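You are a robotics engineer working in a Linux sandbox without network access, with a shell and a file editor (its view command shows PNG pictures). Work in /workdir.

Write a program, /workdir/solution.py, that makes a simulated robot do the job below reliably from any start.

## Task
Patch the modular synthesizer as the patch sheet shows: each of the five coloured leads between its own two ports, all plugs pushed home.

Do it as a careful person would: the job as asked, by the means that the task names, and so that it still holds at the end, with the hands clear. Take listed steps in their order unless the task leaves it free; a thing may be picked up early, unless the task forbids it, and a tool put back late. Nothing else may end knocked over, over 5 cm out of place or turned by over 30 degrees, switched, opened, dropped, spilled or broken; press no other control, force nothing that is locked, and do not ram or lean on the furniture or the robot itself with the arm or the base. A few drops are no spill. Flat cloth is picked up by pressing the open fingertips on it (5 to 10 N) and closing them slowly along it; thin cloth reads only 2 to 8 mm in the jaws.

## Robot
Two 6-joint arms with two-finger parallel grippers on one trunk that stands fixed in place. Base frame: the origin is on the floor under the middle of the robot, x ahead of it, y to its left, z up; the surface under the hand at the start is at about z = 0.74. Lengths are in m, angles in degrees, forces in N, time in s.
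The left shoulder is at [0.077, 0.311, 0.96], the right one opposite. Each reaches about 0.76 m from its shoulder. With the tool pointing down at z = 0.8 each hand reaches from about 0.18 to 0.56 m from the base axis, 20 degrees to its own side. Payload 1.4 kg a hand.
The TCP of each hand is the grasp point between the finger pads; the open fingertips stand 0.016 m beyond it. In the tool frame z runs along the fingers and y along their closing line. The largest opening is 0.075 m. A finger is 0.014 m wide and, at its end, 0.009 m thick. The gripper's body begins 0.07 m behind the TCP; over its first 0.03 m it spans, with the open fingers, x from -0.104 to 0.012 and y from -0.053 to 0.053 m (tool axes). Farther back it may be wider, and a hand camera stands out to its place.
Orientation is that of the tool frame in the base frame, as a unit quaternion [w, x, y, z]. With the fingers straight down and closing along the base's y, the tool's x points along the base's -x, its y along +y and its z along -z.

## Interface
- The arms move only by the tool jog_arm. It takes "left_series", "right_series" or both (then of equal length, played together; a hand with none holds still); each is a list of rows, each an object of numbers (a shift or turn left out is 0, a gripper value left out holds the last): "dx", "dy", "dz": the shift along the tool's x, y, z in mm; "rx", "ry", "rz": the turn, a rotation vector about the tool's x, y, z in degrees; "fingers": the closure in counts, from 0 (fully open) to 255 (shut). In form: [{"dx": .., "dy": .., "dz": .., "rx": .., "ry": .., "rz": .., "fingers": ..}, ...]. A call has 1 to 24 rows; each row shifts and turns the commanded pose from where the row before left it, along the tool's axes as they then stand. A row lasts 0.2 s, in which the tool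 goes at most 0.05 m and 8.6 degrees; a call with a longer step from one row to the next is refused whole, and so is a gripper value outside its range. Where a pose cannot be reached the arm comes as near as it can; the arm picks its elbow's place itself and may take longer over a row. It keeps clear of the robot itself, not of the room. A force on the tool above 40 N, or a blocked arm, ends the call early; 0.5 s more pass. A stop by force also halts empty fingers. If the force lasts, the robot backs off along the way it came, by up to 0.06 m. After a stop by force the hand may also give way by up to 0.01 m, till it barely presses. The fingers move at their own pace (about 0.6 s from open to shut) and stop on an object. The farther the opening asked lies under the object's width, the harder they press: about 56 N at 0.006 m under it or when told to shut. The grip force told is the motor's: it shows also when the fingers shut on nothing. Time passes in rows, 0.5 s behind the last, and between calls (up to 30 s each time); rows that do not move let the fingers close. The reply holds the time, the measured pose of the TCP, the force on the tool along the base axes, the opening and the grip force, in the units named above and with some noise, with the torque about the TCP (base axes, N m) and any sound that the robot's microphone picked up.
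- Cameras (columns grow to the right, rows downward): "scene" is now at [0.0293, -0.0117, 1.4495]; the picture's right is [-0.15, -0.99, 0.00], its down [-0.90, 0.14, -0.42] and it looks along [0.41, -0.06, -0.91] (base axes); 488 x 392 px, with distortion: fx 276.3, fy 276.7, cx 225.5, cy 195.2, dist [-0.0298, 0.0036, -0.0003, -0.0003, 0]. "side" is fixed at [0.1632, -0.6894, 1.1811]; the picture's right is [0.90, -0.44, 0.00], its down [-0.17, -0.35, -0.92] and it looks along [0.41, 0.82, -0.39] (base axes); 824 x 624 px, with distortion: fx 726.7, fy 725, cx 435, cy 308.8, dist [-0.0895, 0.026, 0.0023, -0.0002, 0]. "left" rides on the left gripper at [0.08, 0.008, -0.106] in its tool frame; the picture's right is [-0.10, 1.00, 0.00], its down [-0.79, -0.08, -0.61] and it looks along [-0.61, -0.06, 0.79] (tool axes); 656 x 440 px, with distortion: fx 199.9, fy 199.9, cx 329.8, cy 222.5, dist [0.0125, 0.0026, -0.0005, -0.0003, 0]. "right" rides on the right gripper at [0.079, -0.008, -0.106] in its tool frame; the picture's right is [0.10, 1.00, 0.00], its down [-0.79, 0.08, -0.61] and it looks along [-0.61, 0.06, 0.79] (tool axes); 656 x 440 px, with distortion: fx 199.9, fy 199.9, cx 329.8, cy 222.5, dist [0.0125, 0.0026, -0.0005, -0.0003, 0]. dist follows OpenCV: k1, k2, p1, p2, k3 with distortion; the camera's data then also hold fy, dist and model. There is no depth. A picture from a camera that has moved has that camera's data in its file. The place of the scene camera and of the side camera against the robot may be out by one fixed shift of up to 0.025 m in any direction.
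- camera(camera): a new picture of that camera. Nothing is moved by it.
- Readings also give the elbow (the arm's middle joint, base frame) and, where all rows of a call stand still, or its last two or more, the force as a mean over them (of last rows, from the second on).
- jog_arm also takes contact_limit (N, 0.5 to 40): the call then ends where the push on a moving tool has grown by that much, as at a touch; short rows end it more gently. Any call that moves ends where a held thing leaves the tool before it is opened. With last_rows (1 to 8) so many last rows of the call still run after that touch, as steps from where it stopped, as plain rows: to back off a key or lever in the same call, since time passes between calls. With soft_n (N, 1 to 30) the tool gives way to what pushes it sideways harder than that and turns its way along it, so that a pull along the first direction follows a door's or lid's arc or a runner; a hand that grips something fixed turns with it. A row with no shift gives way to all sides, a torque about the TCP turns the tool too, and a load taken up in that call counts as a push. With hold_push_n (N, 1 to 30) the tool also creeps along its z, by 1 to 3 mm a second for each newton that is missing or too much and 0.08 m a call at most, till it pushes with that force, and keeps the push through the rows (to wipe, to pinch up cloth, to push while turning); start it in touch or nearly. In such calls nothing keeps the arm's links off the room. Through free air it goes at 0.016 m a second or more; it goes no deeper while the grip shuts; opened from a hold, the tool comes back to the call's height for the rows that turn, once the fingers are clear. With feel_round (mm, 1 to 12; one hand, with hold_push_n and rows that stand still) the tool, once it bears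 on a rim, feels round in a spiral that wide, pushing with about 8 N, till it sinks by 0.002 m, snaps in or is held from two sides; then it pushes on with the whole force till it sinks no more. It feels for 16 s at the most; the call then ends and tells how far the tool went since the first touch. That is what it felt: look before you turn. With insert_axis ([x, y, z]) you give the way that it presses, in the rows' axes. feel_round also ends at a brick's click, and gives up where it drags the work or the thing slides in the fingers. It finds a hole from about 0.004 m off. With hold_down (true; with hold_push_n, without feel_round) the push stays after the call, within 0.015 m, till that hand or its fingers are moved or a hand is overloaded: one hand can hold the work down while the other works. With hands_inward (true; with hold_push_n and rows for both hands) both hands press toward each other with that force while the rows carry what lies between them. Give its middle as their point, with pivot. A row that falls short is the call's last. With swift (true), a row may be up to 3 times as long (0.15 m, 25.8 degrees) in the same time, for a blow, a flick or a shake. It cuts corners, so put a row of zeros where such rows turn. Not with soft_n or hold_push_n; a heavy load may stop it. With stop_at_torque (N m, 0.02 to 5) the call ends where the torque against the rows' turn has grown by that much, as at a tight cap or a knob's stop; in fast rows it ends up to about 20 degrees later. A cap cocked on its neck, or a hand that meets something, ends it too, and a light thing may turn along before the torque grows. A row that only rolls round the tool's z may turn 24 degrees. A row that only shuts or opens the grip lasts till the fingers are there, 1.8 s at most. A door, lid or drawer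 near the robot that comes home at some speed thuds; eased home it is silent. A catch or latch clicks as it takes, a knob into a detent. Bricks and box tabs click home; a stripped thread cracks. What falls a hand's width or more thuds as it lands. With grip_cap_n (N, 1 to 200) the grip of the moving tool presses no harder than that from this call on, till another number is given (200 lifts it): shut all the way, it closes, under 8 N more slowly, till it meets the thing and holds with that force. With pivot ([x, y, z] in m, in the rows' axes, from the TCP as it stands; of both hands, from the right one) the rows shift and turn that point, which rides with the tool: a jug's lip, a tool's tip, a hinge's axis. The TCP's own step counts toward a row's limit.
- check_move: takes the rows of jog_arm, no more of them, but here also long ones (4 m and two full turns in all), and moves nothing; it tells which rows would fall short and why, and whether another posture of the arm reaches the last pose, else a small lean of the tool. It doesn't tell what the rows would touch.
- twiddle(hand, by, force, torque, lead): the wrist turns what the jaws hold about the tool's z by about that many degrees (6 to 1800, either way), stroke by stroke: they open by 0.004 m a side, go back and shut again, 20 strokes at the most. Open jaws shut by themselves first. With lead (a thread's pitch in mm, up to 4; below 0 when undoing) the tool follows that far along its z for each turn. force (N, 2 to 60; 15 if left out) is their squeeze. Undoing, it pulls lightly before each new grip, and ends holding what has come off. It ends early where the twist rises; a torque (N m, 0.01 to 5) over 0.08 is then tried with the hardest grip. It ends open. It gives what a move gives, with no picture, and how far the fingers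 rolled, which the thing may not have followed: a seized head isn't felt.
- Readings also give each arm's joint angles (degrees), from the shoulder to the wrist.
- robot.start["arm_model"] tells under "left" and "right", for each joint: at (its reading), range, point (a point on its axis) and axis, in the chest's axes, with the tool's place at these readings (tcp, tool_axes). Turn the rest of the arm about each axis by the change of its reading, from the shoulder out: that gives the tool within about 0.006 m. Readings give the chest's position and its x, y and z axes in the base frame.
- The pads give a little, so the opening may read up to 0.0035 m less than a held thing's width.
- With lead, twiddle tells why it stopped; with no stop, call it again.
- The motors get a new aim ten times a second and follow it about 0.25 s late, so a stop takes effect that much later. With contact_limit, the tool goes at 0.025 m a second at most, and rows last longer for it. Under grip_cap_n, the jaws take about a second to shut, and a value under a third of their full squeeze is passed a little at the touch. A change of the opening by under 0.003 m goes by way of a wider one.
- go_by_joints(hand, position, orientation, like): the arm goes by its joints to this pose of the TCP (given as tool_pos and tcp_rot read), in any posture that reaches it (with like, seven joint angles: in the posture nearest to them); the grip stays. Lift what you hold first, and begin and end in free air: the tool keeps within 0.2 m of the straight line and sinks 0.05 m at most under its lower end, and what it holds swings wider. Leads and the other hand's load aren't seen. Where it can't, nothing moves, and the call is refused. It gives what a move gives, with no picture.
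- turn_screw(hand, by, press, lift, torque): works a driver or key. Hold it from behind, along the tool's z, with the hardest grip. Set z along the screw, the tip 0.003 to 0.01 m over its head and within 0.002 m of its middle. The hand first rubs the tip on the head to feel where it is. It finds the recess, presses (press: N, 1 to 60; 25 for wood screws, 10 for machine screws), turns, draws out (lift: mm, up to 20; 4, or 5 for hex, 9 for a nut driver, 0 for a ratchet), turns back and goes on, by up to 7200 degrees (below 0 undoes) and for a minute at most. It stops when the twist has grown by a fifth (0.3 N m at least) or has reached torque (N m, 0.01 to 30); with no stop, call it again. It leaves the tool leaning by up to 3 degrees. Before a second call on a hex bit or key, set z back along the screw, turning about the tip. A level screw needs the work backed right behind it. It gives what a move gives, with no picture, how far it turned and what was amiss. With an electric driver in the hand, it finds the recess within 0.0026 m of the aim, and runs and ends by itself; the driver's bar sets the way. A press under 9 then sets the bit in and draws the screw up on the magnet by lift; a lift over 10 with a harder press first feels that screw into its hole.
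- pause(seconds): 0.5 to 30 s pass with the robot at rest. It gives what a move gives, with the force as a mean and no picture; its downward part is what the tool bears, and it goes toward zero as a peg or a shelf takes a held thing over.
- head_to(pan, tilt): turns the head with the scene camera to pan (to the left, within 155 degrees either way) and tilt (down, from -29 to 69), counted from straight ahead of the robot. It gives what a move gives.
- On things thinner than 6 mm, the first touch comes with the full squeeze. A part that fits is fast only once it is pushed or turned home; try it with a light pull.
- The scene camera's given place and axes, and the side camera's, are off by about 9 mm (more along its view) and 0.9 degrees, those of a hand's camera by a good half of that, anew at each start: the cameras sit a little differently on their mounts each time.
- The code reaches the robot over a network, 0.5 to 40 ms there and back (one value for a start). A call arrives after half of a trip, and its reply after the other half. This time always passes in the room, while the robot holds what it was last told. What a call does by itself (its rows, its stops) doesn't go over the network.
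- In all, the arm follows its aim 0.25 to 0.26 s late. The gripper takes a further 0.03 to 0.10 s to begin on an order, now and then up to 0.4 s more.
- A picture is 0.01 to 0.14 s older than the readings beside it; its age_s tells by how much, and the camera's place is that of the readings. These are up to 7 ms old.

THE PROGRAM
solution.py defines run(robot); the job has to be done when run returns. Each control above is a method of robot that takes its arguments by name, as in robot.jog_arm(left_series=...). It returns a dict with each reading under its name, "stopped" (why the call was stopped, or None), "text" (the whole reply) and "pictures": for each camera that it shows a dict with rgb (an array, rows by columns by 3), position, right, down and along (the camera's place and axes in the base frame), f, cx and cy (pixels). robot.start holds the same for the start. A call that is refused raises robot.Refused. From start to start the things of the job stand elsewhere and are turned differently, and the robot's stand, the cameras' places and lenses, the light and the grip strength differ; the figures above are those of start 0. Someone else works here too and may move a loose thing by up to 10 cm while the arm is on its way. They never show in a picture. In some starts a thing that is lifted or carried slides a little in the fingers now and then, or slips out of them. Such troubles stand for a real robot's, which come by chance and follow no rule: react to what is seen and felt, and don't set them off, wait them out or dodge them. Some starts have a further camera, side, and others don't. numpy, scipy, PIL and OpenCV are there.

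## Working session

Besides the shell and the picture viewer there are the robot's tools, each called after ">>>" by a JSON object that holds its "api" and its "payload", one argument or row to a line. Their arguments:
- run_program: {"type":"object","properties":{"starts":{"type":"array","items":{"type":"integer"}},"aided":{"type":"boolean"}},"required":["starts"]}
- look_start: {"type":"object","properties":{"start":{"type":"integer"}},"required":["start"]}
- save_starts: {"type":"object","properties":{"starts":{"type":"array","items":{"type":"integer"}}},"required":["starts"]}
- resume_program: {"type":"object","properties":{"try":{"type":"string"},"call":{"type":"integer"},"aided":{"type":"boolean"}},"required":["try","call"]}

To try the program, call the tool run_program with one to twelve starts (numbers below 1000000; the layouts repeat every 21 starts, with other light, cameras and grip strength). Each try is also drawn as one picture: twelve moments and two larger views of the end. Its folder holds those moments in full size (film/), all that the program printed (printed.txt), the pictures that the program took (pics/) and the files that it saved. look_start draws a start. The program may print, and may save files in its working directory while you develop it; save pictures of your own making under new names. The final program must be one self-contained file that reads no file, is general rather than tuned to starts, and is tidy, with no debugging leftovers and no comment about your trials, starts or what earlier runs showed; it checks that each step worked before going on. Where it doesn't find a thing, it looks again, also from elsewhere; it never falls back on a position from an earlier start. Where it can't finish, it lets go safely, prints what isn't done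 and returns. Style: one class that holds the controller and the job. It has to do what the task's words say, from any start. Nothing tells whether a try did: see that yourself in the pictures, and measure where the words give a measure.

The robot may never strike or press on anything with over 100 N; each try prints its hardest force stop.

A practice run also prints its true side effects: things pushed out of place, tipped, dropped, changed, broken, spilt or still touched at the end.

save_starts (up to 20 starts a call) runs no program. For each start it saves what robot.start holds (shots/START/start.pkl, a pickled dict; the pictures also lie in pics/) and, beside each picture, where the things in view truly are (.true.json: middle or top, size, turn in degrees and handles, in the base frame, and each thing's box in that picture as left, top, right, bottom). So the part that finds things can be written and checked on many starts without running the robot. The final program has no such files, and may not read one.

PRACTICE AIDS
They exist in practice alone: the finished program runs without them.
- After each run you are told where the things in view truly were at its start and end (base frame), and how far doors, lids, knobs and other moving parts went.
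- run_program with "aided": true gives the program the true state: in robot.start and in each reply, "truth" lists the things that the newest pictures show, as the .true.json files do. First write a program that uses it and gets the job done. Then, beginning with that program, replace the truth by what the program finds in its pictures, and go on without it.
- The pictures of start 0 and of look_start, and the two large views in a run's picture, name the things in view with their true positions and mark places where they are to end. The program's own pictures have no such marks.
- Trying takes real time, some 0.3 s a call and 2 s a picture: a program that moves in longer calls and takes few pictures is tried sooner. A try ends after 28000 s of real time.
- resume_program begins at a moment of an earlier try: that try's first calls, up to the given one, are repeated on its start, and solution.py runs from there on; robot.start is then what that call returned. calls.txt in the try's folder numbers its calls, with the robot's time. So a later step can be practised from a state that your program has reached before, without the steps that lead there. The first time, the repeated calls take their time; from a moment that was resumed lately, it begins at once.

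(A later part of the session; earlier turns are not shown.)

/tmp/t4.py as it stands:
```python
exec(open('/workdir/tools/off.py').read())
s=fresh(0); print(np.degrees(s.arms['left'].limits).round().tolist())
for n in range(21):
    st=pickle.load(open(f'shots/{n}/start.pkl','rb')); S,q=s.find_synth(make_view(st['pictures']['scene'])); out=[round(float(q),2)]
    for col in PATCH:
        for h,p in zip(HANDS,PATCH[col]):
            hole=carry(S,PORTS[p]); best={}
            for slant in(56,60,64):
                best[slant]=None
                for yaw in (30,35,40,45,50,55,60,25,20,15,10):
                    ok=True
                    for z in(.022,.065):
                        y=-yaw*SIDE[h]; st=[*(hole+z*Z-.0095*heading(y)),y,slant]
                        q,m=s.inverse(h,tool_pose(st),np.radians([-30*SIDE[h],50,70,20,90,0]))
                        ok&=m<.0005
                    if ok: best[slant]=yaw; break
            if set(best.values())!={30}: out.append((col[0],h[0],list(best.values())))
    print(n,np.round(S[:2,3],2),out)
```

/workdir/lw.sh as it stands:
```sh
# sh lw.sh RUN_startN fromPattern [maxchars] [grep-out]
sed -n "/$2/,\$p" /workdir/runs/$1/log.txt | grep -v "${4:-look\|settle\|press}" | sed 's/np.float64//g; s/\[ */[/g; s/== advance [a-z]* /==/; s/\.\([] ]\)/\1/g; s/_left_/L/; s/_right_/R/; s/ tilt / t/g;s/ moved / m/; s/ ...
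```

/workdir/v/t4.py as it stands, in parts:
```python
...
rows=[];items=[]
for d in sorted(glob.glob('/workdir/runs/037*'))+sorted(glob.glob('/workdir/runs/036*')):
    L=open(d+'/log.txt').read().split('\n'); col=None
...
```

>>> {"api": "run_program", "payload": {
  "starts": [105,108,110,112,113,115,116,117,119,121],
  "aided": true
}}

```text
start 105: the program ran to its end; ended at 609 s after 409 calls; force stops 0; side effects: none; picture: runs/039_start105/film.png
truly, at the start (base frame, m): red synth lead middle [0.291, -0.078, 0.744]; red plug middle [0.389, -0.08, 0.746], turned -101.0 degrees; red plug middle [0.374, -0.133, 0.746], turned -112.0 degrees; yellow synth lead middle [0.287, 0.204, 0.743]; yellow plug middle [0.384, 0.219, 0.746], turned -94.0 degrees; yellow plug middle [0.381, 0.177, 0.746], turned -94.0 degrees; green synth lead middle [0.431, -0.277, 0.743]; green plug middle [0.517, -0.23, 0.746], turned -74.0 degrees; green plug middle [0.529, -0.27, 0.746], turned -74.0 degrees; blue synth lead middle [0.294, 0.107, 0.743]; blue plug middle [0.391, 0.108, 0.746], turned -101.0 degrees; blue plug middle [0.383, 0.067, 0.746], turned -101.0 degrees; white synth lead middle [0.316, -0.049, 0.743]; white plug middle [0.39, 0.016, 0.746], turned -62.0 degrees; white plug middle [0.411, -0.021, 0.746], turned -61.0 degrees; brown mailer left front ear middle [0.304, -0.468, 0.741], turned to -0.0 degrees (shut 90.0, open 0.0)
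truly, at the end (base frame, m): red synth lead middle [0.543, 0.136, 0.895]; red plug middle [0.547, 0.118, 0.802], turned 19.0 degrees; red plug middle [0.548, 0.167, 0.802], turned -124.0 degrees; yellow synth lead middle [0.5, 0.084, 0.891]; yellow plug middle [0.501, 0.023, 0.802], turned -56.0 degrees; yellow plug middle [0.503, 0.119, 0.802], turned 165.0 degrees; green synth lead middle [0.549, 0.038, 0.895]; green plug middle [0.546, 0.071, 0.802], turned 55.0 degrees; green plug middle [0.545, 0.022, 0.802], turned -147.0 degrees; blue synth lead middle [0.5, -0.061, 0.892]; blue plug middle [0.499, -0.024, 0.802], turned -33.0 degrees; blue plug middle [0.497, -0.121, 0.802], turned 148.0 degrees; white synth lead middle [0.527, -0.104, 0.895]; white plug middle [0.498, -0.072, 0.801], turned 44.0 degrees; white plug middle [0.541, -0.122, 0.802], turned -147.0 degrees; short block middle [0.385, 0.318, 0.767], turned -86.0 degrees
truly, parts that move: brown mailer left front ear turns from 90 (shut) to 0 (open) degrees: -0 at the start, -0 to -0 on the way, -0 at the end; brown mailer left inner wall turns from 90 (shut) to 0 (open) degrees: -0 at the start, -0 to -0 on the way, -0 at the end
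All five leads are patched.
10 608.7

start 108: the program ran to its end; ended at 1347 s after 937 calls; force stops 0; side effects: none; picture: runs/039_start108/film.png
truly, at the start (base frame, m): red synth lead middle [0.306, 0.024, 0.743]; red plug middle [0.402, 0.037, 0.746], turned -95.0 degrees; red plug middle [0.399, -0.005, 0.746], turned -95.0 degrees; yellow synth lead middle [0.297, 0.285, 0.743]; yellow plug middle [0.387, 0.323, 0.746], turned -79.0 degrees; yellow plug middle [0.395, 0.282, 0.746], turned -79.0 degrees; green synth lead middle [0.308, -0.074, 0.743]; green plug middle [0.406, -0.082, 0.746], turned -107.0 degrees; green plug middle [0.393, -0.122, 0.746], turned -107.0 degrees; blue synth lead middle [0.306, 0.188, 0.743]; blue plug middle [0.402, 0.207, 0.746], turned -91.0 degrees; blue plug middle [0.401, 0.165, 0.746], turned -91.0 degrees; white synth lead middle [0.297, 0.093, 0.743]; white plug middle [0.393, 0.115, 0.746], turned -89.0 degrees; white plug middle [0.393, 0.073, 0.746], turned -89.0 degrees; brown mailer left front ear middle [0.304, -0.368, 0.741], turned to -0.0 degrees (shut 90.0, open 0.0)
truly, at the end (base frame, m): red synth lead middle [0.555, 0.194, 0.889]; red plug middle [0.539, 0.2, 0.802], turned -39.0 degrees; red plug middle [0.54, 0.152, 0.802], turned 126.0 degrees; yellow synth lead middle [0.452, 0.104, 0.836]; yellow plug middle [0.5, 0.054, 0.802], turned -48.0 degrees; yellow plug middle [0.497, 0.15, 0.802], turned 156.0 degrees; green synth lead middle [0.539, 0.071, 0.894]; green plug middle [0.542, 0.104, 0.802], turned 49.0 degrees; green plug middle [0.544, 0.056, 0.802], turned -149.0 degrees; blue synth lead middle [0.527, -0.04, 0.886]; blue plug middle [0.502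, 0.006, 0.802], turned -61.0 degrees; blue plug middle [0.505, -0.09, 0.802], turned 76.0 degrees; white synth lead middle [0.503, -0.105, 0.835]; white plug middle [0.55, -0.088, 0.802], turned -158.0 degrees; white plug middle [0.504, -0.042, 0.802], turned -38.0 degrees; brown mailer left front ear middle [0.304, -0.368, 0.741], turned to -0.0 degrees (shut 90.0, open 0.0)
truly, parts that move: brown mailer left front ear turns from 90 (shut) to 0 (open) degrees: -0 at the start, -0 to -0 on the way, -0 at the end; brown mailer left inner wall turns from 90 (shut) to 0 (open) degrees: -0 at the start, -0 to -0 on the way, -0 at the end; brown mailer left wall top turns from 90 (shut) to 0 (open) degrees: -0 at the start, -0 to -0 on the way, -0 at the end
Setback: the dangling white plug was not caught.
Setback: the dangling white plug was not caught.
Setback: the white plug came out of ENVELOPE OUT.
Setback: the white plug came out of ENVELOPE OUT.
Setback: the white plug came out of ENVELOPE OUT.
Setback: the white plug or the panel has shifted.
Setback: the dangling blue plug was not caught.
All five leads are patched.
10 1346.7

start 110: the program ran to its end; ended at 675 s after 476 calls; force stops 0; side effects: none; picture: runs/039_start110/film.png
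truly, at the start (base frame, m): red synth lead middle [0.308, -0.126, 0.743]; red plug middle [0.4, -0.094, 0.746], turned -83.0 degrees; red plug middle [0.405, -0.136, 0.746], turned -83.0 degrees; yellow synth lead middle [0.301, 0.159, 0.743]; yellow plug middle [0.386, 0.208, 0.746], turned -72.0 degrees; yellow plug middle [0.398, 0.168, 0.746], turned -72.0 degrees; green synth lead middle [0.337, -0.245, 0.743]; green plug middle [0.428, -0.207, 0.746], turned -80.0 degrees; green plug middle [0.435, -0.248, 0.746], turned -80.0 degrees; blue synth lead middle [0.299, 0.087, 0.743]; blue plug middle [0.394, 0.112, 0.746], turned -87.0 degrees; blue plug middle [0.396, 0.07, 0.746], turned -87.0 degrees; white synth lead middle [0.318, -0.022, 0.743]; white plug middle [0.401, 0.03, 0.746], turned -71.0 degrees; white plug middle [0.415, -0.01, 0.746], turned -71.0 degrees; short block middle [0.385, 0.318, 0.767], turned -86.0 degrees
truly, at the end (base frame, m): red synth lead middle [0.54, 0.111, 0.895]; red plug middle [0.542, 0.141, 0.802], turned 51.0 degrees; red plug middle [0.543, 0.092, 0.802], turned -149.0 degrees; yellow synth lead middle [0.515, 0.053, 0.892]; yellow plug middle [0.502, -0.005, 0.802], turned -12.0 degrees; yellow plug middle [0.499, 0.091, 0.802], turned 126.0 degrees; green synth lead middle [0.544, 0.013, 0.894]; green plug middle [0.545, 0.045, 0.802], turned 53.0 degrees; green plug middle [0.546, -0.004, 0.802], turned -150.0 degrees; blue synth lead middle [0.507, -0.089, 0.891]; blue plug middle [0.504, -0.053, 0.802], turned -35.0 degrees; blue plug middle [0.506, -0.149, 0.802], turned 123.0 degrees; white synth lead middle [0.539, -0.099, 0.887]; white plug middle [0.505, -0.101, 0.802], turned -34.0 degrees; white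 plug middle [0.55, -0.148, 0.801], turned 122.0 degrees; short block middle [0.385, 0.318, 0.767], turned -86.0 degrees
truly, parts that move: brown mailer left inner wall turns from 90 (shut) to 0 (open) degrees: -0 at the start, -0 to -0 on the way, -0 at the end
All five leads are patched.
10 675.2

start 112: the program ran to its end; ended at 649 s after 458 calls; force stops 0; side effects: none; picture: runs/039_start112/film.png
truly, at the start (base frame, m): red synth lead middle [0.277, -0.156, 0.743]; red plug middle [0.372, -0.132, 0.746], turned -89.0 degrees; red plug middle [0.373, -0.174, 0.746], turned -89.0 degrees; yellow synth lead middle [0.46, 0.159, 0.743]; yellow plug middle [0.555, 0.181, 0.746], turned -90.0 degrees; yellow plug middle [0.555, 0.139, 0.746], turned -90.0 degrees; green synth lead middle [0.349, -0.338, 0.743]; green plug middle [0.419, -0.27, 0.746], turned -58.0 degrees; green plug middle [0.441, -0.306, 0.746], turned -58.0 degrees; blue synth lead middle [0.301, 0.003, 0.743]; blue plug middle [0.387, 0.051, 0.746], turned -73.0 degrees; blue plug middle [0.399, 0.01, 0.746], turned -73.0 degrees; white synth lead middle [0.28, -0.069, 0.743]; white plug middle [0.374, -0.04, 0.746], turned -85.0 degrees; white plug middle [0.378, -0.082, 0.746], turned -85.0 degrees; low block middle [0.305, 0.345, 0.755], turned -86.0 degrees
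truly, at the end (base frame, m): red synth lead middle [0.562, 0.027, 0.894]; red plug middle [0.556, 0.059, 0.802], turned 52.0 degrees; red plug middle [0.555, 0.011, 0.802], turned -147.0 degrees; yellow synth lead middle [0.507, -0.023, 0.891]; yellow plug middle [0.511, 0.013, 0.802], turned -20.0 degrees; yellow plug middle [0.507, -0.083, 0.802], turned 124.0 degrees; green synth lead middle [0.553, -0.07, 0.895]; green plug middle [0.551, -0.085, 0.802], turned 22.0 degrees; green plug middle [0.553, -0.037, 0.802], turned -124.0 degrees; blue synth lead middle [0.507, -0.168, 0.892]; blue plug middle [0.506, -0.131, 0.802], turned -31.0 degrees; blue plug middle [0.503, -0.227, 0.802], turned 124.0 degrees; white synth lead middle [0.532, -0.211, 0.895]; white plug middle [0.504, -0.179, 0.802], turned 54.0 degrees; white plug middle [0.546, -0.229, 0.802], turned -148.0 degrees; short block middle [0.385, 0.268, 0.767], turned -86.0 degrees
truly, parts that move: brown mailer left inner wall turns from 90 (shut) to 0 (open) degrees: -0 at the start, -0 to -0 on the way, -0 at the end
All five leads are patched.
10 648.9

start 113: the program ran to its end; ended at 787 s after 519 calls; force stops 0; side effects: none; picture: runs/039_start113/film.png
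truly, at the start (base frame, m): red synth lead middle [0.318, -0.165, 0.744]; red plug middle [0.408, -0.123, 0.746], turned -76.0 degrees; red plug middle [0.412, -0.158, 0.746], turned -72.0 degrees; yellow synth lead middle [0.303, 0.088, 0.744]; yellow plug middle [0.386, 0.127, 0.746], turned -77.0 degrees; yellow plug middle [0.398, 0.113, 0.746], turned -67.0 degrees; green synth lead middle [0.325, -0.211, 0.744]; green plug middle [0.423, -0.219, 0.746], turned -104.0 degrees; green plug middle [0.409, -0.258, 0.746], turned -108.0 degrees; blue synth lead middle [0.315, 0.036, 0.744]; blue plug middle [0.406, 0.034, 0.746], turned -105.0 degrees; blue plug middle [0.413, 0.009, 0.746], turned -97.0 degrees; white synth lead middle [0.295, -0.064, 0.743]; white plug middle [0.391, -0.047, 0.746], turned -92.0 degrees; white plug middle [0.389, -0.089, 0.746], turned -92.0 degrees; low block middle [0.305, 0.345, 0.755], turned -86.0 degrees
truly, at the end (base frame, m): red synth lead middle [0.535, 0.046, 0.894]; red plug middle [0.54, 0.077, 0.802], turned 54.0 degrees; red plug middle [0.542, 0.029, 0.802], turned -150.0 degrees; yellow synth lead middle [0.51, -0.01, 0.892]; yellow plug middle [0.498, 0.026, 0.802], turned -52.0 degrees; yellow plug middle [0.503, -0.069, 0.802], turned 164.0 degrees; green synth lead middle [0.585, -0.048, 0.827]; green plug middle [0.547, -0.067, 0.802], turned -103.0 degrees; green plug middle [0.545, -0.019, 0.802], turned -33.0 degrees; blue synth lead middle [0.504, -0.153, 0.891]; blue plug middle [0.51, -0.213, 0.802], turned -58.0 degrees; blue plug middle [0.506, -0.117, 0.802], turned 168.0 degrees; white synth lead middle [0.533, -0.199, 0.895]; white plug middle [0.508, -0.165, 0.802], turned 54.0 degrees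; white plug middle [0.554, -0.211, 0.802], turned -152.0 degrees; short block middle [0.385, 0.268, 0.767], turned -86.0 degrees
truly, parts that move: brown mailer left inner wall turns from 90 (shut) to 0 (open) degrees: -0 at the start, -0 to -0 on the way, -0 at the end
Setback: the dangling green plug was not caught.
Setback: the dangling green plug was not caught.
All five leads are patched.
10 787.1

start 115: the program ran to its end; ended at 639 s after 444 calls; force stops 0; side effects: none; picture: runs/039_start115/film.png
truly, at the start (base frame, m): red synth lead middle [0.291, -0.18, 0.743]; red plug middle [0.381, -0.141, 0.746], turned -79.0 degrees; red plug middle [0.388, -0.183, 0.746], turned -79.0 degrees; yellow synth lead middle [0.278, 0.164, 0.743]; yellow plug middle [0.375, 0.15, 0.746], turned -111.0 degrees; yellow plug middle [0.36, 0.111, 0.746], turned -111.0 degrees; green synth lead middle [0.381, -0.341, 0.743]; green plug middle [0.46, -0.282, 0.746], turned -65.0 degrees; green plug middle [0.477, -0.321, 0.746], turned -65.0 degrees; blue synth lead middle [0.287, 0.037, 0.743]; blue plug middle [0.384, 0.04, 0.746], turned -100.0 degrees; blue plug middle [0.377, -0.001, 0.746], turned -100.0 degrees; white synth lead middle [0.288, -0.051, 0.743]; white plug middle [0.385, -0.038, 0.746], turned -95.0 degrees; white plug middle [0.382, -0.08, 0.746], turned -95.0 degrees; low block middle [0.305, 0.345, 0.755], turned -86.0 degrees
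truly, at the end (base frame, m): red synth lead middle [0.522, 0.049, 0.891]; red plug middle [0.535, 0.078, 0.802], turned 54.0 degrees; red plug middle [0.535, 0.03, 0.802], turned -164.0 degrees; yellow synth lead middle [0.497, -0.006, 0.891]; yellow plug middle [0.491, 0.03, 0.802], turned -31.0 degrees; yellow plug middle [0.491, -0.066, 0.802], turned 125.0 degrees; green synth lead middle [0.54, -0.053, 0.895]; green plug middle [0.535, -0.066, 0.802], turned 26.0 degrees; green plug middle [0.535, -0.018, 0.802], turned -126.0 degrees; blue synth lead middle [0.49, -0.151, 0.892]; blue plug middle [0.491, -0.114, 0.802], turned -32.0 degrees; blue plug middle [0.49, -0.21, 0.802], turned 123.0 degrees; white synth lead middle [0.516, -0.194, 0.895]; white plug middle [0.49, -0.162, 0.802], turned 53.0 degrees; white plug middle [0.534, -0.21, 0.802], turned -149.0 degrees; short block middle [0.385, 0.268, 0.767], turned -86.0 degrees
truly, parts that move: brown mailer left inner wall turns from 90 (shut) to 0 (open) degrees: -0 at the start, -0 to -0 on the way, -0 at the end
All five leads are patched.
10 639.4

start 116: the program ran to its end; ended at 651 s after 456 calls; force stops 0; side effects: none; picture: runs/039_start116/film.png
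truly, at the start (base frame, m): red synth lead middle [0.308, -0.137, 0.744]; red plug middle [0.384, -0.076, 0.746], turned -62.0 degrees; red plug middle [0.401, -0.108, 0.746], turned -63.0 degrees; yellow synth lead middle [0.413, 0.174, 0.743]; yellow plug middle [0.488, 0.236, 0.746], turned -62.0 degrees; yellow plug middle [0.507, 0.199, 0.746], turned -62.0 degrees; green synth lead middle [0.324, -0.203, 0.743]; green plug middle [0.422, -0.197, 0.746], turned -98.0 degrees; green plug middle [0.416, -0.237, 0.746], turned -99.0 degrees; blue synth lead middle [0.32, 0.096, 0.743]; blue plug middle [0.413, 0.124, 0.746], turned -86.0 degrees; blue plug middle [0.416, 0.082, 0.746], turned -86.0 degrees; white synth lead middle [0.294, -0.019, 0.743]; white plug middle [0.38, 0.029, 0.746], turned -73.0 degrees; white plug middle [0.392, -0.011, 0.746], turned -73.0 degrees; low block middle [0.305, 0.395, 0.755], turned -86.0 degrees
truly, at the end (base frame, m): red synth lead middle [0.536, 0.058, 0.894]; red plug middle [0.538, 0.043, 0.802], turned 19.0 degrees; red plug middle [0.537, 0.091, 0.802], turned -125.0 degrees; yellow synth lead middle [0.499, 0.007, 0.892]; yellow plug middle [0.494, 0.043, 0.802], turned -35.0 degrees; yellow plug middle [0.495, -0.054, 0.802], turned 156.0 degrees; green synth lead middle [0.541, -0.037, 0.895]; green plug middle [0.538, -0.005, 0.802], turned 53.0 degrees; green plug middle [0.539, -0.053, 0.802], turned -148.0 degrees; blue synth lead middle [0.501, -0.139, 0.893]; blue plug middle [0.495, -0.101, 0.802], turned -51.0 degrees; blue plug middle [0.496, -0.198, 0.802], turned 167.0 degrees; white synth lead middle [0.523, -0.181, 0.895]; white plug middle [0.496, -0.149, 0.802], turned 56.0 degrees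; white plug middle [0.54, -0.197, 0.802], turned -148.0 degrees; low block middle [0.305, 0.318, 0.755], turned -94.0 degrees
truly, parts that move: brown mailer left inner wall turns from 90 (shut) to 0 (open) degrees: -0 at the start, -0 to -0 on the way, -0 at the end
All five leads are patched.
10 651.4

start 117: the program ran to its end; ended at 633 s after 435 calls; force stops 0; side effects: none; picture: runs/039_start117/film.png
truly, at the start (base frame, m): red synth lead middle [0.318, -0.114, 0.744]; red plug middle [0.411, -0.093, 0.746], turned -88.0 degrees; red plug middle [0.413, -0.135, 0.746], turned -88.0 degrees; yellow synth lead middle [0.384, 0.201, 0.743]; yellow plug middle [0.468, 0.251, 0.746], turned -72.0 degrees; yellow plug middle [0.481, 0.211, 0.746], turned -72.0 degrees; green synth lead middle [0.226, -0.086, 0.742]; green plug middle [0.318, -0.054, 0.746], turned -83.0 degrees; green plug middle [0.323, -0.096, 0.746], turned -83.0 degrees; blue synth lead middle [0.306, 0.099, 0.743]; blue plug middle [0.402, 0.115, 0.746], turned -93.0 degrees; blue plug middle [0.4, 0.073, 0.746], turned -93.0 degrees; white synth lead middle [0.301, -0.027, 0.743]; white plug middle [0.391, 0.008, 0.746], turned -79.0 degrees; white plug middle [0.399, -0.033, 0.746], turned -79.0 degrees; brown mailer left inner wall middle [0.385, -0.389, 0.741], turned to -0.0 degrees (shut 90.0, open 0.0)
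truly, at the end (base frame, m): red synth lead middle [0.547, 0.075, 0.893]; red plug middle [0.534, 0.109, 0.802], turned 7.0 degrees; red plug middle [0.535, 0.061, 0.802], turned -132.0 degrees; yellow synth lead middle [0.49, 0.025, 0.891]; yellow plug middle [0.491, -0.035, 0.802], turned -55.0 degrees; yellow plug middle [0.491, 0.061, 0.802], turned 144.0 degrees; green synth lead middle [0.572, -0.018, 0.822]; green plug middle [0.535, 0.013, 0.802], turned 147.0 degrees; green plug middle [0.535, -0.035, 0.802], turned 119.0 degrees; blue synth lead middle [0.493, -0.121, 0.893]; blue plug middle [0.492, -0.083, 0.802], turned -53.0 degrees; blue plug middle [0.492, -0.179, 0.802], turned 164.0 degrees; white synth lead middle [0.517, -0.163, 0.895]; white plug middle [0.492, -0.131, 0.802], turned 54.0 degrees; white plug middle [0.536, -0.179, 0.801], turned -150.0 degrees; short block middle [0.385, 0.318, 0.767], turned -86.0 degrees
truly, parts that move: brown mailer left inner wall turns from 90 (shut) to 0 (open) degrees: -0 at the start, -0 to -0 on the way, -0 at the end
All five leads are patched.
10 633.4

start 119: the program ran to its end; ended at 675 s after 474 calls; force stops 0; side effects: none; picture: runs/039_start119/film.png
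truly, at the start (base frame, m): red synth lead middle [0.299, -0.079, 0.744]; red plug middle [0.387, -0.081, 0.746], turned -109.0 degrees; red plug middle [0.395, -0.119, 0.746], turned -104.0 degrees; yellow synth lead middle [0.352, 0.184, 0.743]; yellow plug middle [0.444, 0.215, 0.746], turned -84.0 degrees; yellow plug middle [0.449, 0.174, 0.746], turned -84.0 degrees; green synth lead middle [0.278, -0.193, 0.743]; green plug middle [0.369, -0.158, 0.746], turned -81.0 degrees; green plug middle [0.376, -0.199, 0.746], turned -81.0 degrees; blue synth lead middle [0.254, 0.029, 0.743]; blue plug middle [0.352, 0.036, 0.746], turned -98.0 degrees; blue plug middle [0.345, -0.01, 0.746], turned -102.0 degrees; white synth lead middle [0.315, -0.024, 0.744]; white plug middle [0.416, 0.003, 0.746], turned -85.0 degrees; white plug middle [0.405, -0.035, 0.746], turned -81.0 degrees; low block middle [0.305, 0.318, 0.755], turned -94.0 degrees
truly, at the end (base frame, m): red synth lead middle [0.542, 0.071, 0.894]; red plug middle [0.542, 0.102, 0.802], turned 51.0 degrees; red plug middle [0.544, 0.054, 0.802], turned -149.0 degrees; yellow synth lead middle [0.5, 0.016, 0.891]; yellow plug middle [0.506, -0.044, 0.802], turned -54.0 degrees; yellow plug middle [0.5, 0.052, 0.802], turned 161.0 degrees; green synth lead middle [0.549, -0.026, 0.895]; green plug middle [0.547, 0.006, 0.802], turned 54.0 degrees; green plug middle [0.55, -0.042, 0.802], turned -147.0 degrees; blue synth lead middle [0.503, -0.149, 0.89]; blue plug middle [0.508, -0.092, 0.802], turned 57.0 degrees; blue plug middle [0.514, -0.188, 0.802], turned -153.0 degrees; white synth lead middle [0.543, -0.171, 0.895]; white plug middle [0.511, -0.14, 0.802], turned 55.0 degrees; white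 plug middle [0.558, -0.186, 0.802], turned -147.0 degrees; short block middle [0.385, 0.318, 0.767], turned -86.0 degrees
truly, parts that move: brown mailer left inner wall turns from 90 (shut) to 0 (open) degrees: -0 at the start, -0 to -0 on the way, -0 at the end
All five leads are patched.
10 675.5

start 121: the program ran to its end; ended at 820 s after 572 calls; force stops 0; side effects: none; picture: runs/039_start121/film.png
truly, at the start (base frame, m): red synth lead middle [0.32, -0.117, 0.743]; red plug middle [0.408, -0.077, 0.746], turned -78.0 degrees; red plug middle [0.417, -0.118, 0.746], turned -78.0 degrees; yellow synth lead middle [0.301, 0.229, 0.743]; yellow plug middle [0.398, 0.216, 0.746], turned -110.0 degrees; yellow plug middle [0.384, 0.176, 0.746], turned -110.0 degrees; green synth lead middle [0.425, -0.264, 0.743]; green plug middle [0.515, -0.224, 0.746], turned -79.0 degrees; green plug middle [0.523, -0.265, 0.746], turned -79.0 degrees; blue synth lead middle [0.306, 0.053, 0.744]; blue plug middle [0.385, 0.108, 0.746], turned -66.0 degrees; blue plug middle [0.397, 0.087, 0.746], turned -60.0 degrees; white synth lead middle [0.293, 0.012, 0.744]; white plug middle [0.388, 0.005, 0.746], turned -108.0 degrees; white plug middle [0.381, -0.035, 0.746], turned -107.0 degrees; brown mailer left front ear middle [0.304, -0.468, 0.741], turned to -0.0 degrees (shut 90.0, open 0.0)
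truly, at the end (base frame, m): red synth lead middle [0.533, 0.111, 0.894]; red plug middle [0.537, 0.142, 0.802], turned 53.0 degrees; red plug middle [0.539, 0.094, 0.802], turned -151.0 degrees; yellow synth lead middle [0.493, 0.057, 0.891]; yellow plug middle [0.5, -0.004, 0.802], turned -57.0 degrees; yellow plug middle [0.495, 0.092, 0.802], turned 170.0 degrees; green synth lead middle [0.541, 0.013, 0.894]; green plug middle [0.541, 0.046, 0.802], turned 53.0 degrees; green plug middle [0.544, -0.002, 0.802], turned -152.0 degrees; blue synth lead middle [0.527, -0.12, 0.844]; blue plug middle [0.507, -0.147, 0.802], turned -147.0 degrees; blue plug middle [0.502, -0.052, 0.802], turned -82.0 degrees; white synth lead middle [0.554, -0.086, 0.871]; white plug middle [0.504, -0.1, 0.802], turned -22.0 degrees; white plug middle [0.55, -0.146, 0.802], turned 121.0 degrees; short block middle [0.385, 0.318, 0.767], turned -86.0 degrees
truly, parts that move: brown mailer left front ear turns from 90 (shut) to 0 (open) degrees: -0 at the start, -0 to -0 on the way, -0 at the end; brown mailer left inner wall turns from 90 (shut) to 0 (open) degrees: -0 at the start, -0 to -0 on the way, -0 at the end
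Setback: the dangling blue plug was not caught.
Setback: the dangling blue plug was not caught.
All five leads are patched.
10 819.5
```

```bash
cd /workdir; cp -r src src_039; sed -i "s#for d in sorted(glob.glob('/workdir/runs/037\*'))+sorted(glob.glob('/workdir/runs/036\*')):#import sys\nfor d in sorted(glob.glob('/workdir/runs/'+sys.argv[1]+'*')):#" v/t4.py; timeout 400 python v/t4.py 039 2>&1 | tail -3; sh lw.sh 039_start108 "advance white" 5500 "look\|settle\|press\|drawn\|lying\|heard: snap"
```

```text
54
==247 355.4|chosen left 0 0.044 8 0.01 [378 124] 2|refind 057L253 [0.68] m1.0 [-1.7 1.4 -0.5] t90/90|grasp left 0.0017 [-47.1 0 18.3] -82.3|==259 381.1|hanging 059R266 0.46 [29 -23 -3] [-1.1 0 0.5] t3/3|refind 060R268 [0.52] m2.8 [-3.4 0.5 1 ] t2/3|grasp right 0.0097 [3.5 0 12.6] 60.2|==270 403.0|==274 423.3|hanging 062L280 0.0 None -|hanging 063L282 0.0 None -|hanging 064L284 0.0 None -|hanging 065L286 0.38 [52 4 34] [-26.5 -121.1 -3.7] t25/22|hanging 066L288 0.0 None -|hanging 067L290 0.0 None -|hanging 068L292 0.0 None -|hanging 069L294 0.36 [53 4 37] [-31.4 -119.1 -0.3] t32/21|hanging 070L296 0.0 None -|hanging 071L298 0.0 None -|hanging 072L300 0.0 None -|hanging 073L302 0.4 [52 5 37] [-31.5 -117.8 1 ] t35/21|hanging 074L304 0.0 None -|hanging 075L306 0.0 None -|hanging 076L308 0.0 None -|SETBACK 313 the dangling white plug was not caught|==321 513.6|chosen right 180 0.044 8 0.34 [355 -35] -167|refind 081R327 [0.51] m2.1 [-3.4 0.1 -0.5] t90/90|grasp right 0.0021 [43 -0 5.2] 98.9|==330 539.7|hanging 083L337 0.23 [40 33 29] [64.4 15.7 -40.2] t13/3|hanging 084L339 0.0 None -|hanging 085L341 0.31 [-32 17 48] [-7.5 -1.2 -21.4] t15/3|hanging 086L343 0.31 [51 3 27] [75.8 -12.1 -42.2] t19/3|hanging 087L345 0.28 [39 31 28] [61.8 19.1 -41.2] t25/3|hanging 088L347 0.36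 [-23 18 54] [1.9 1.4 -15.7] t18/3|hanging 089L349 0.28 [-28 -17 46] [-4.2 -33.7 -24.2] t12/3|hanging 090L351 0.3 [51 1 26] [75.8 -13.7 -44.3] t17/3|hanging 091L353 0.34 [39 30 27] [61.8 18.5 -42.5] t24/3|hanging 092L355 0.0 None -|hanging 093L357 0.28 [-32 17 47] [-8.3 -0.2 -22.5] t7/3|hanging 094L359 0.29 [50 3 26] [73.1 -12.3 -44.5] t16/3|hanging 095L361 0.3 [37 32 28] [58.5 20.7 -42.5] t24/3|hanging 096L363 0.0 None -|hanging 097L365 0.0 None -|SETBACK 370 the dangling white plug was not caught|==378 634.9|chosen right 0 0.044 8 0.04 [320 15] 65|refind 102R384 [0.71] m1.6 [-0.9 0.9 -0.5] t90/90|grasp right 0.0017 [-45.2 0 18.9] -81.9|==391 666.8|hanging 104L398 0.43 [33 18 4] [2.2 -0.7 -0 ] t21/28|catch [-85 53 -16]|refind 105L400 [0.48] m2.8 [-0.3 -0.4 -0.8] t26/28|grasp left 0.0094 [3.4 0 11.8] 66.0|==405 691.7|==409 712.1|hanging 107R415 0.49 [-16 -14 -9] [-0.7 0.8 2.1] t2/2|refind 108R417 [0.35] m2.9 [-1.7 1.5 1.2] t3/2|grasp right 0.0102 [4.5 0 12.7] 61.1|==419 726.6|refind 110R423 [0.21 0.14] m6.7 [-10.6 -2.2 7 ] t10/21|held left [4.2 0.8 11.1] 66.2|refind 110R423 [0.3 0.17] m9.2 [-2.5 1.3 8.1] t9/1|held right [4 0.2 15.8] 60.7|refind 111L425 [0.26] m8.4 [-12 -4 7.3] t2/27|held left [4.1 1.3 10.9] 66.1|refind 112L427 [0.39] m0.2 [-11.4 -0.6 -0.5] t1/27|held left [3.9 1.3 11.2] 66.1| peck [-0 0] [-1.8 -0.2 -1.7]| peck [-2.1 0.1] [-4.1 -1.2 -2.2]| peck [1.9 0.7] [-0.3 0 -2.2]| peck [-1.4 1.7] [-4.5 1.2 -2.1]| peck [1.1 2.1] [-1.2 1.2 -2.1]| peck [3.9 0.3] [1.3 -2.1 -1.6]| peck [4.5 2.6] [2.1 1.3 -1.6]| peck [0.5 -0.6] [-2 -2 -1.9]| peck [-4.1 1.4] [-6.5 1.1 -2.1]|hole left True 9| block 496 row 5 (left hand): |SETBACK 498 the white plug came out of ENVELOPE OUT|==504 809.7|refind 116R507 [0.22 0.05] m9.1 [-10.4 -3.6 7.7] t2/21|held left [3.4 1 10.9] 65.5|refind 116R507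 [0.35 0.35] m3.8 [1.4 0.3 2.5] t3/1|held right [0.3 0.8 14.9] 60.2|refind 117L509 [0.26] m8.0 [-12.1 -4 7.3] t1/27|held left [3.9 1.1 11.7] 65.6|refind 118L511 [0.34] m7.2 [-10.6 -2.7 6.7] t8/27|held left [3.6 1.4 11.6] 65.4| peck [-0 0] [-2.3 -1.4 -1.7]| peck [0.7 1.2] [-1.9 0.9 -1.9]|hole left True 2| block 526 row 5 (left hand): |SETBACK 528 the white plug came out of ENVELOPE OUT|==534 838.4|refind 122R537 [0.27 0.05] m9.1 [-9 -3.1 9.5] t3/22|held left [4.1 1.3 10.8] 64.7|refind 122R537 [0.34 0.3 ] m0.5 [0.7 0.9 2.4] t3/0|held right [0.3 0.7 15.4] 61.0|refind 123L539 [0.25] m7.8 [-12.4 -2.5 7.6] t8/26|held left [4 1.3 10.4] 64.7|refind 124L541 [0.3] m7.9 [-13.1 -2.3 8 ] t8/26|held left [4.1 1.4 10.2] 64.7| peck [-0 0] [-2.5 -0.2 -2.4]| peck [1.7 0.1] [-0.3 -0.8 -1.9]| peck [-1.9 1 ] [-4.6 -0.7 -2 ]| peck [1.4 2.6] [-1.3 1.8 -1.7]| peck [4 1.5] [2.1 0.5 -1.9]| peck [-1.8 2.5] [-4 1.4 -1.5]| peck [0.2 -1 ] [-2.2 -2.2 -1.6]| peck [-4.2 1.1] [-6.7 1.3 -1.9]| peck [2.4 1.5] [0 0.6 -2.1]| peck [3.9 -1.4] [1.4 -2.3 -1.5]| peck [-4 -0.7] [-6.4 -1.5 -2 ]| peck [-0.6 3.8] [-3.6 2.5 -1.6]|hole left False 12|refind 125L626 [0.32] m0.2 [-13.1 -0.9 -0.4] t1/26|held left [4.3 1.4 9.9] 64.6| peck [-0 0] [-2.7 0.2 -2.1]| peck [1.8 -0.1] [-1 -0.1 -1.6]| peck [-1.9 -0 ] [-5 -0.2 -2.2]| peck [3.9 0.1] [1.4 0.6 -2.2]|hole left True 4| block 651 row 5 (left hand): |SETBACK 653 the white plug came out of ENVELOPE OUT|==659 961.8|refind 129R662 [0.3 0.02] m8.7 [-10.9 -3.4 8.3] t8/23|held left [4.3 1.3 11.1] 64.0|refind 129R662 [0.34 0.36] m0.6 [0.7 0.8 1.3] t2/1|held right [0.4 0.7 15.4] 60.4|refind 130L664 [0.26] m7.4 [-12.5 -1.7 5.8] t6/26|held left [3.7 1.3 10.7] 64.0|refind 131L666 [0.35] m8.1 [-13 -2.7 8.1] t8/26|held left [-3.2 -1.1 7.1] 64.9|SETBACK 666 the white plug or the panel has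 shifted|==672 972.5| > 674 heard: thud|==676 978.8|hanging 135L682 0.5 [-14 7 -1] [1.6 -0.2 0.3] t39/39|catch [-52 60 -39]|refind 136L684 [0.51] m2.4 [-0.1 -1.1 0.8] t39/39|grasp left 0.0096 [2.4 -0 12.8] 59.5|==686 998.3|refind 138R690 [0.34 0.24] m3.6 [-1.8 0.5 1.1] t1/6|held left [1 -0.4 15.5] 59.1|refind 138R690 [0.39 0.21] m1.8 [-0.4 -0.4 1.8] t4/4|held right [0.4 0.7 15.7] 60.0|refind 139L692 [0.29] m7.6 [-2.2 -1 8.1] t8/6|held left [1.3 -0.5 15.2] 59.1|refind 140L694 [0.39] m0.9 [-2.8 -0.9 1.8] t2/6|held left [1.5 -0.5 15.1] 59.1| peck [-0 0] [-1.8 -1.5 -1.8]|hole left True 1| block 700 row 5
```

View /workdir/v/a.png

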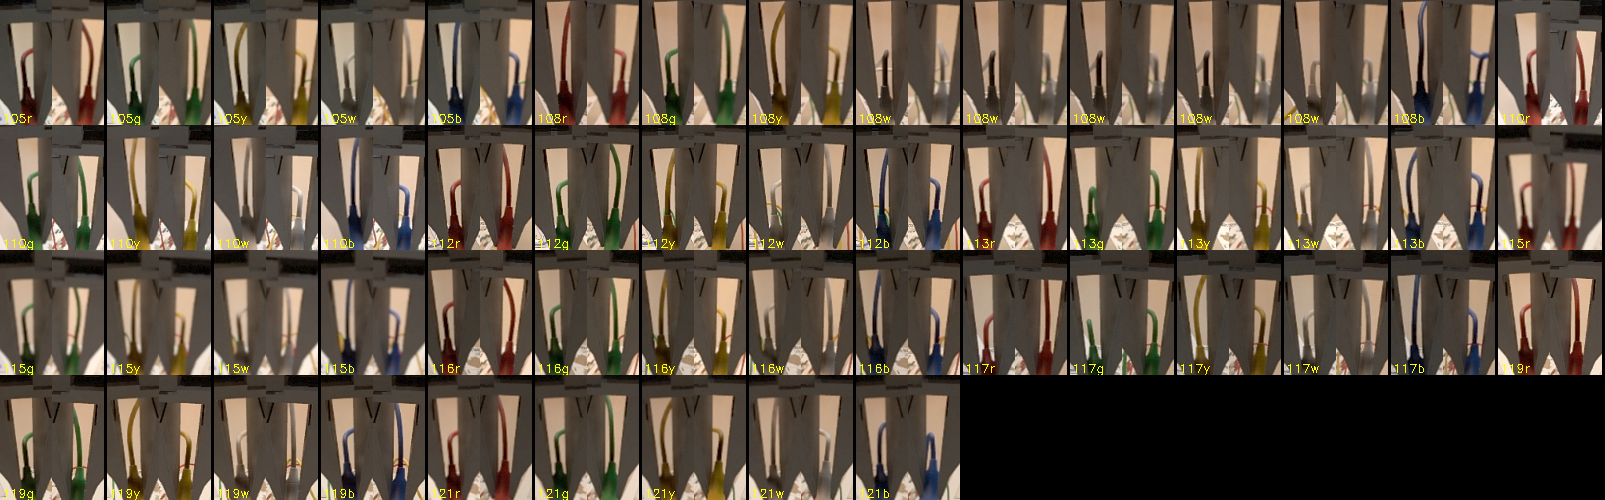

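```bash
cd /workdir; cat > v/c.py <<'E'
import cv2,numpy as np,sys,glob
d='/workdir/runs/'+sys.argv[1]+'/'
def c(a):
    n,*r=a.split(':'); f=glob.glob(d+n+'*.png')[0]; im=cv2.imread(f)
    if '_left_' in f or '_right_' in f:
        im=im[::-1,::-1]; x0=int(r[0]) if r else 200; im=im[20:320,x0:x0+260]
    im=cv2.resize(im.copy(),(390,450),interpolation=cv2.INTER_CUBIC)
    im=(255*(im/255)**0.55).astype(np.uint8); cv2.putText(im,f.split('/')[-1][:-4],(4,16),0,.5,(0,255,255),1); return im
ims=[c(a) for a in sys.argv[2:]]
while len(ims)%4 and len(ims)>4: ims.append(np.zeros_like(ims[0]))
cv2.imwrite('/workdir/v/a.png',np.vstack([np.hstack(ims[i:i+4]) for i in range(0,len(ims),4)]))
E
python v/c.py 039_start108 105 106 109 110:60 063 065 085 088; sh lw.sh 039_start113 "advance green" 1800 "look\|settle\|press\|drawn\|lying\|heard: snap";  sh lw.sh 039_start121 "advance blue" 1800 "look\|settle\|press\|drawn\|lying\|heard: snap"
```

```text
==85 127.5|chosen right 0 0.044 8 0.06 [426 -234] -51|refind 025R91 [0.6] m1.3 [-1.1 -0.9 -0.5] t90/90|grasp right 0.003 [-46.2 -0 17.7] -82.1|==95 141.8|hanging 027L102 0.09 [-60 -4 38] [-127.7 -32.6 -282.9] t17/130|hanging 028L104 0.0 None -|hanging 029L106 0.0 None -|hanging 030L108 0.0 None -|hanging 031L110 0.1 [44 11 -34] [-19.6 -25 -355 ] t32/130|hanging 032L112 0.0 None -|hanging 033L114 0.0 None -|hanging 034L116 0.0 None -|hanging 035L118 0.0 None -|hanging 036L120 0.0 None -|hanging 037L122 0.0 None -|hanging 038L124 0.0 None -|SETBACK 129 the dangling green plug was not caught|==137 205.4|chosen right 0 0.044 8 0.33 [356 -98] 68|refind 043R143 [0.64] m2.0 [0.2 0.3 -4.3] t90/92|grasp right 0.0028 [-44.1 0 18 ] -81.9|==147 220.8|hanging 045L154 0.0 None -|hanging 046L156 0.0 None -|hanging 047L158 0.0 None -|hanging 048L160 0.0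 None -|hanging 049L162 0.14 [48 10 -38] [-9.3 -23.8 -360.5] t32/137|hanging 050L164 0.0 None -|hanging 051L166 0.0 None -|hanging 052L168 0.0 None -|hanging 053L170 0.0 None -|hanging 054L172 0.0 None -|hanging 055L174 0.0 None -|hanging 056L176 0.0 None -|SETBACK 181 the dangling green plug was not caught|==189 282.3|chosen right 0 0 20 0.46 [364 -97] 65|refind 065R201 [0.66] m0.4 [1.5 0.8 -5.3] t90/95|grasp right 0.0097 [0.6 -0 12.2] -70.0|==206 303.7|hanging 067L213 0.26 [27 -25 -15] [41.8 -26.4 -12.8] t25/10|hanging 068L215 0.55 [0 -7 -13] [1.9 -18.8 -10.7] t8/10|refind 069L217 [0.23] m11.9 [11.3 -0.7 -1.2] t8/9|hanging 070L220 0.47 [-0 6 -2] [0.1 -1.2 -0.3] t10/9|catch [-66 54 0]|refind 071L222 [0.49] m1.2 [0.1 -0.4 0.8] t10/9|grasp left 0.0093 [4.6 -0 13.1] 64.1|==224 333.4|==228 354.4|hanging 073R234 0.58 [-2 -6 -15] [-0.1 0.3 1.8] t3/3|refind 074R236 [0.49] m2.8 [-1.4 2.6 1.4] t2/3|grasp right 0.0096 [2.8 -0 12.5] 60.8|==238 368

==336 495.0|chosen left 0 0.044 8 0.33 [404 109] 62|refind 075L342 [0.5] m0.6 [-0.7 0.1 -0.6] t90/89|grasp left 0.0025 [-46 0 17.9] -81.9|==347 510.2|hanging 077R354 0.24 [-28 39 33] [-92.4 71 -283.7] t14/133|hanging 078R356 0.0 None -|hanging 079R358 0.0 None -|hanging 080R360 0.19 [-56 -24 19] [-118.7 -18.8 -296.4] t43/128|hanging 081R362 0.23 [-32 35 35] [-96.5 69.8 -279.9] t16/128|hanging 082R364 0.0 None -|hanging 083R366 0.0 None -|hanging 084R368 0.13 [-53 -17 27] [-115.5 28.6 -288 ] t29/128|hanging 085R370 0.26 [-30 35 36] [-95.8 69.7 -279.3] t12/128|hanging 086R372 0.14 [-64 -20 36] [-126.7 -22.5 -279.2] t47/128|hanging 087R374 0.14 [-65 -13 31] [-130.1 -0.4 -284.1] t46/128|hanging 088R376 0.0 None -|hanging 089R378 0.24 [-31 38 34] [-94.2 73.1 -280.7] t13/128|hanging 090R380 0.14 [-66 -22 34] [-127.8 -19.3 -280.8] t41/128|hanging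 091R382 0.17 [-66 -17 34] [-130.3 -6.7 -281.2] t49/128|SETBACK 387 the dangling blue plug was not caught|==395 580.7|chosen left 0 0.044 8 0.38 [355 99] -71|refind 098L404 [0.65] m1.3 [-0.5 -0.4 -0.7] t90/87|grasp left 0.0027 [-43.8 -0 18.1] -81.5|==408 598.6|hanging 100R415 0.23 [-23 45 35] [-86.7 72.7 -286.4] t14/134|hanging 101R417 0.0 None -|hanging 102R419 0.0 None -|hanging 103R421 0.19 [-56 -9 23] [-117.9 14.9 -298.2] t20/134|hanging 104R423 0.24 [-28 40 33] [-89.3 71.1 -287.9] t14/134|hanging 105R425 0.13 [-64 -23 34] [-121.6 -28.2 -286.8] t46/134|hanging 106R427 0.15 [-65 -14 33] [-126.3 -7.2 -288 ] t50/134|hanging 107R429 0.17 [-54 -9 24] [-116.1 15.7 -297 ] t23/134|hanging 108R431 0.22 [-43 37 38] [-102.1 69 -283.3] t10/134|hanging 109R433 0.12 [-64 -25 37] [-121.7 -24.5 -284 ] t44/134|hanging 110R435 0.15 [-66 -18 34] [-125.7 -10.9 -286.9] t43/134|hanging 111R437 0.13 [-52 -19 28] [-108.3 31.2 -293.1] t30/134|hanging 112R4
```

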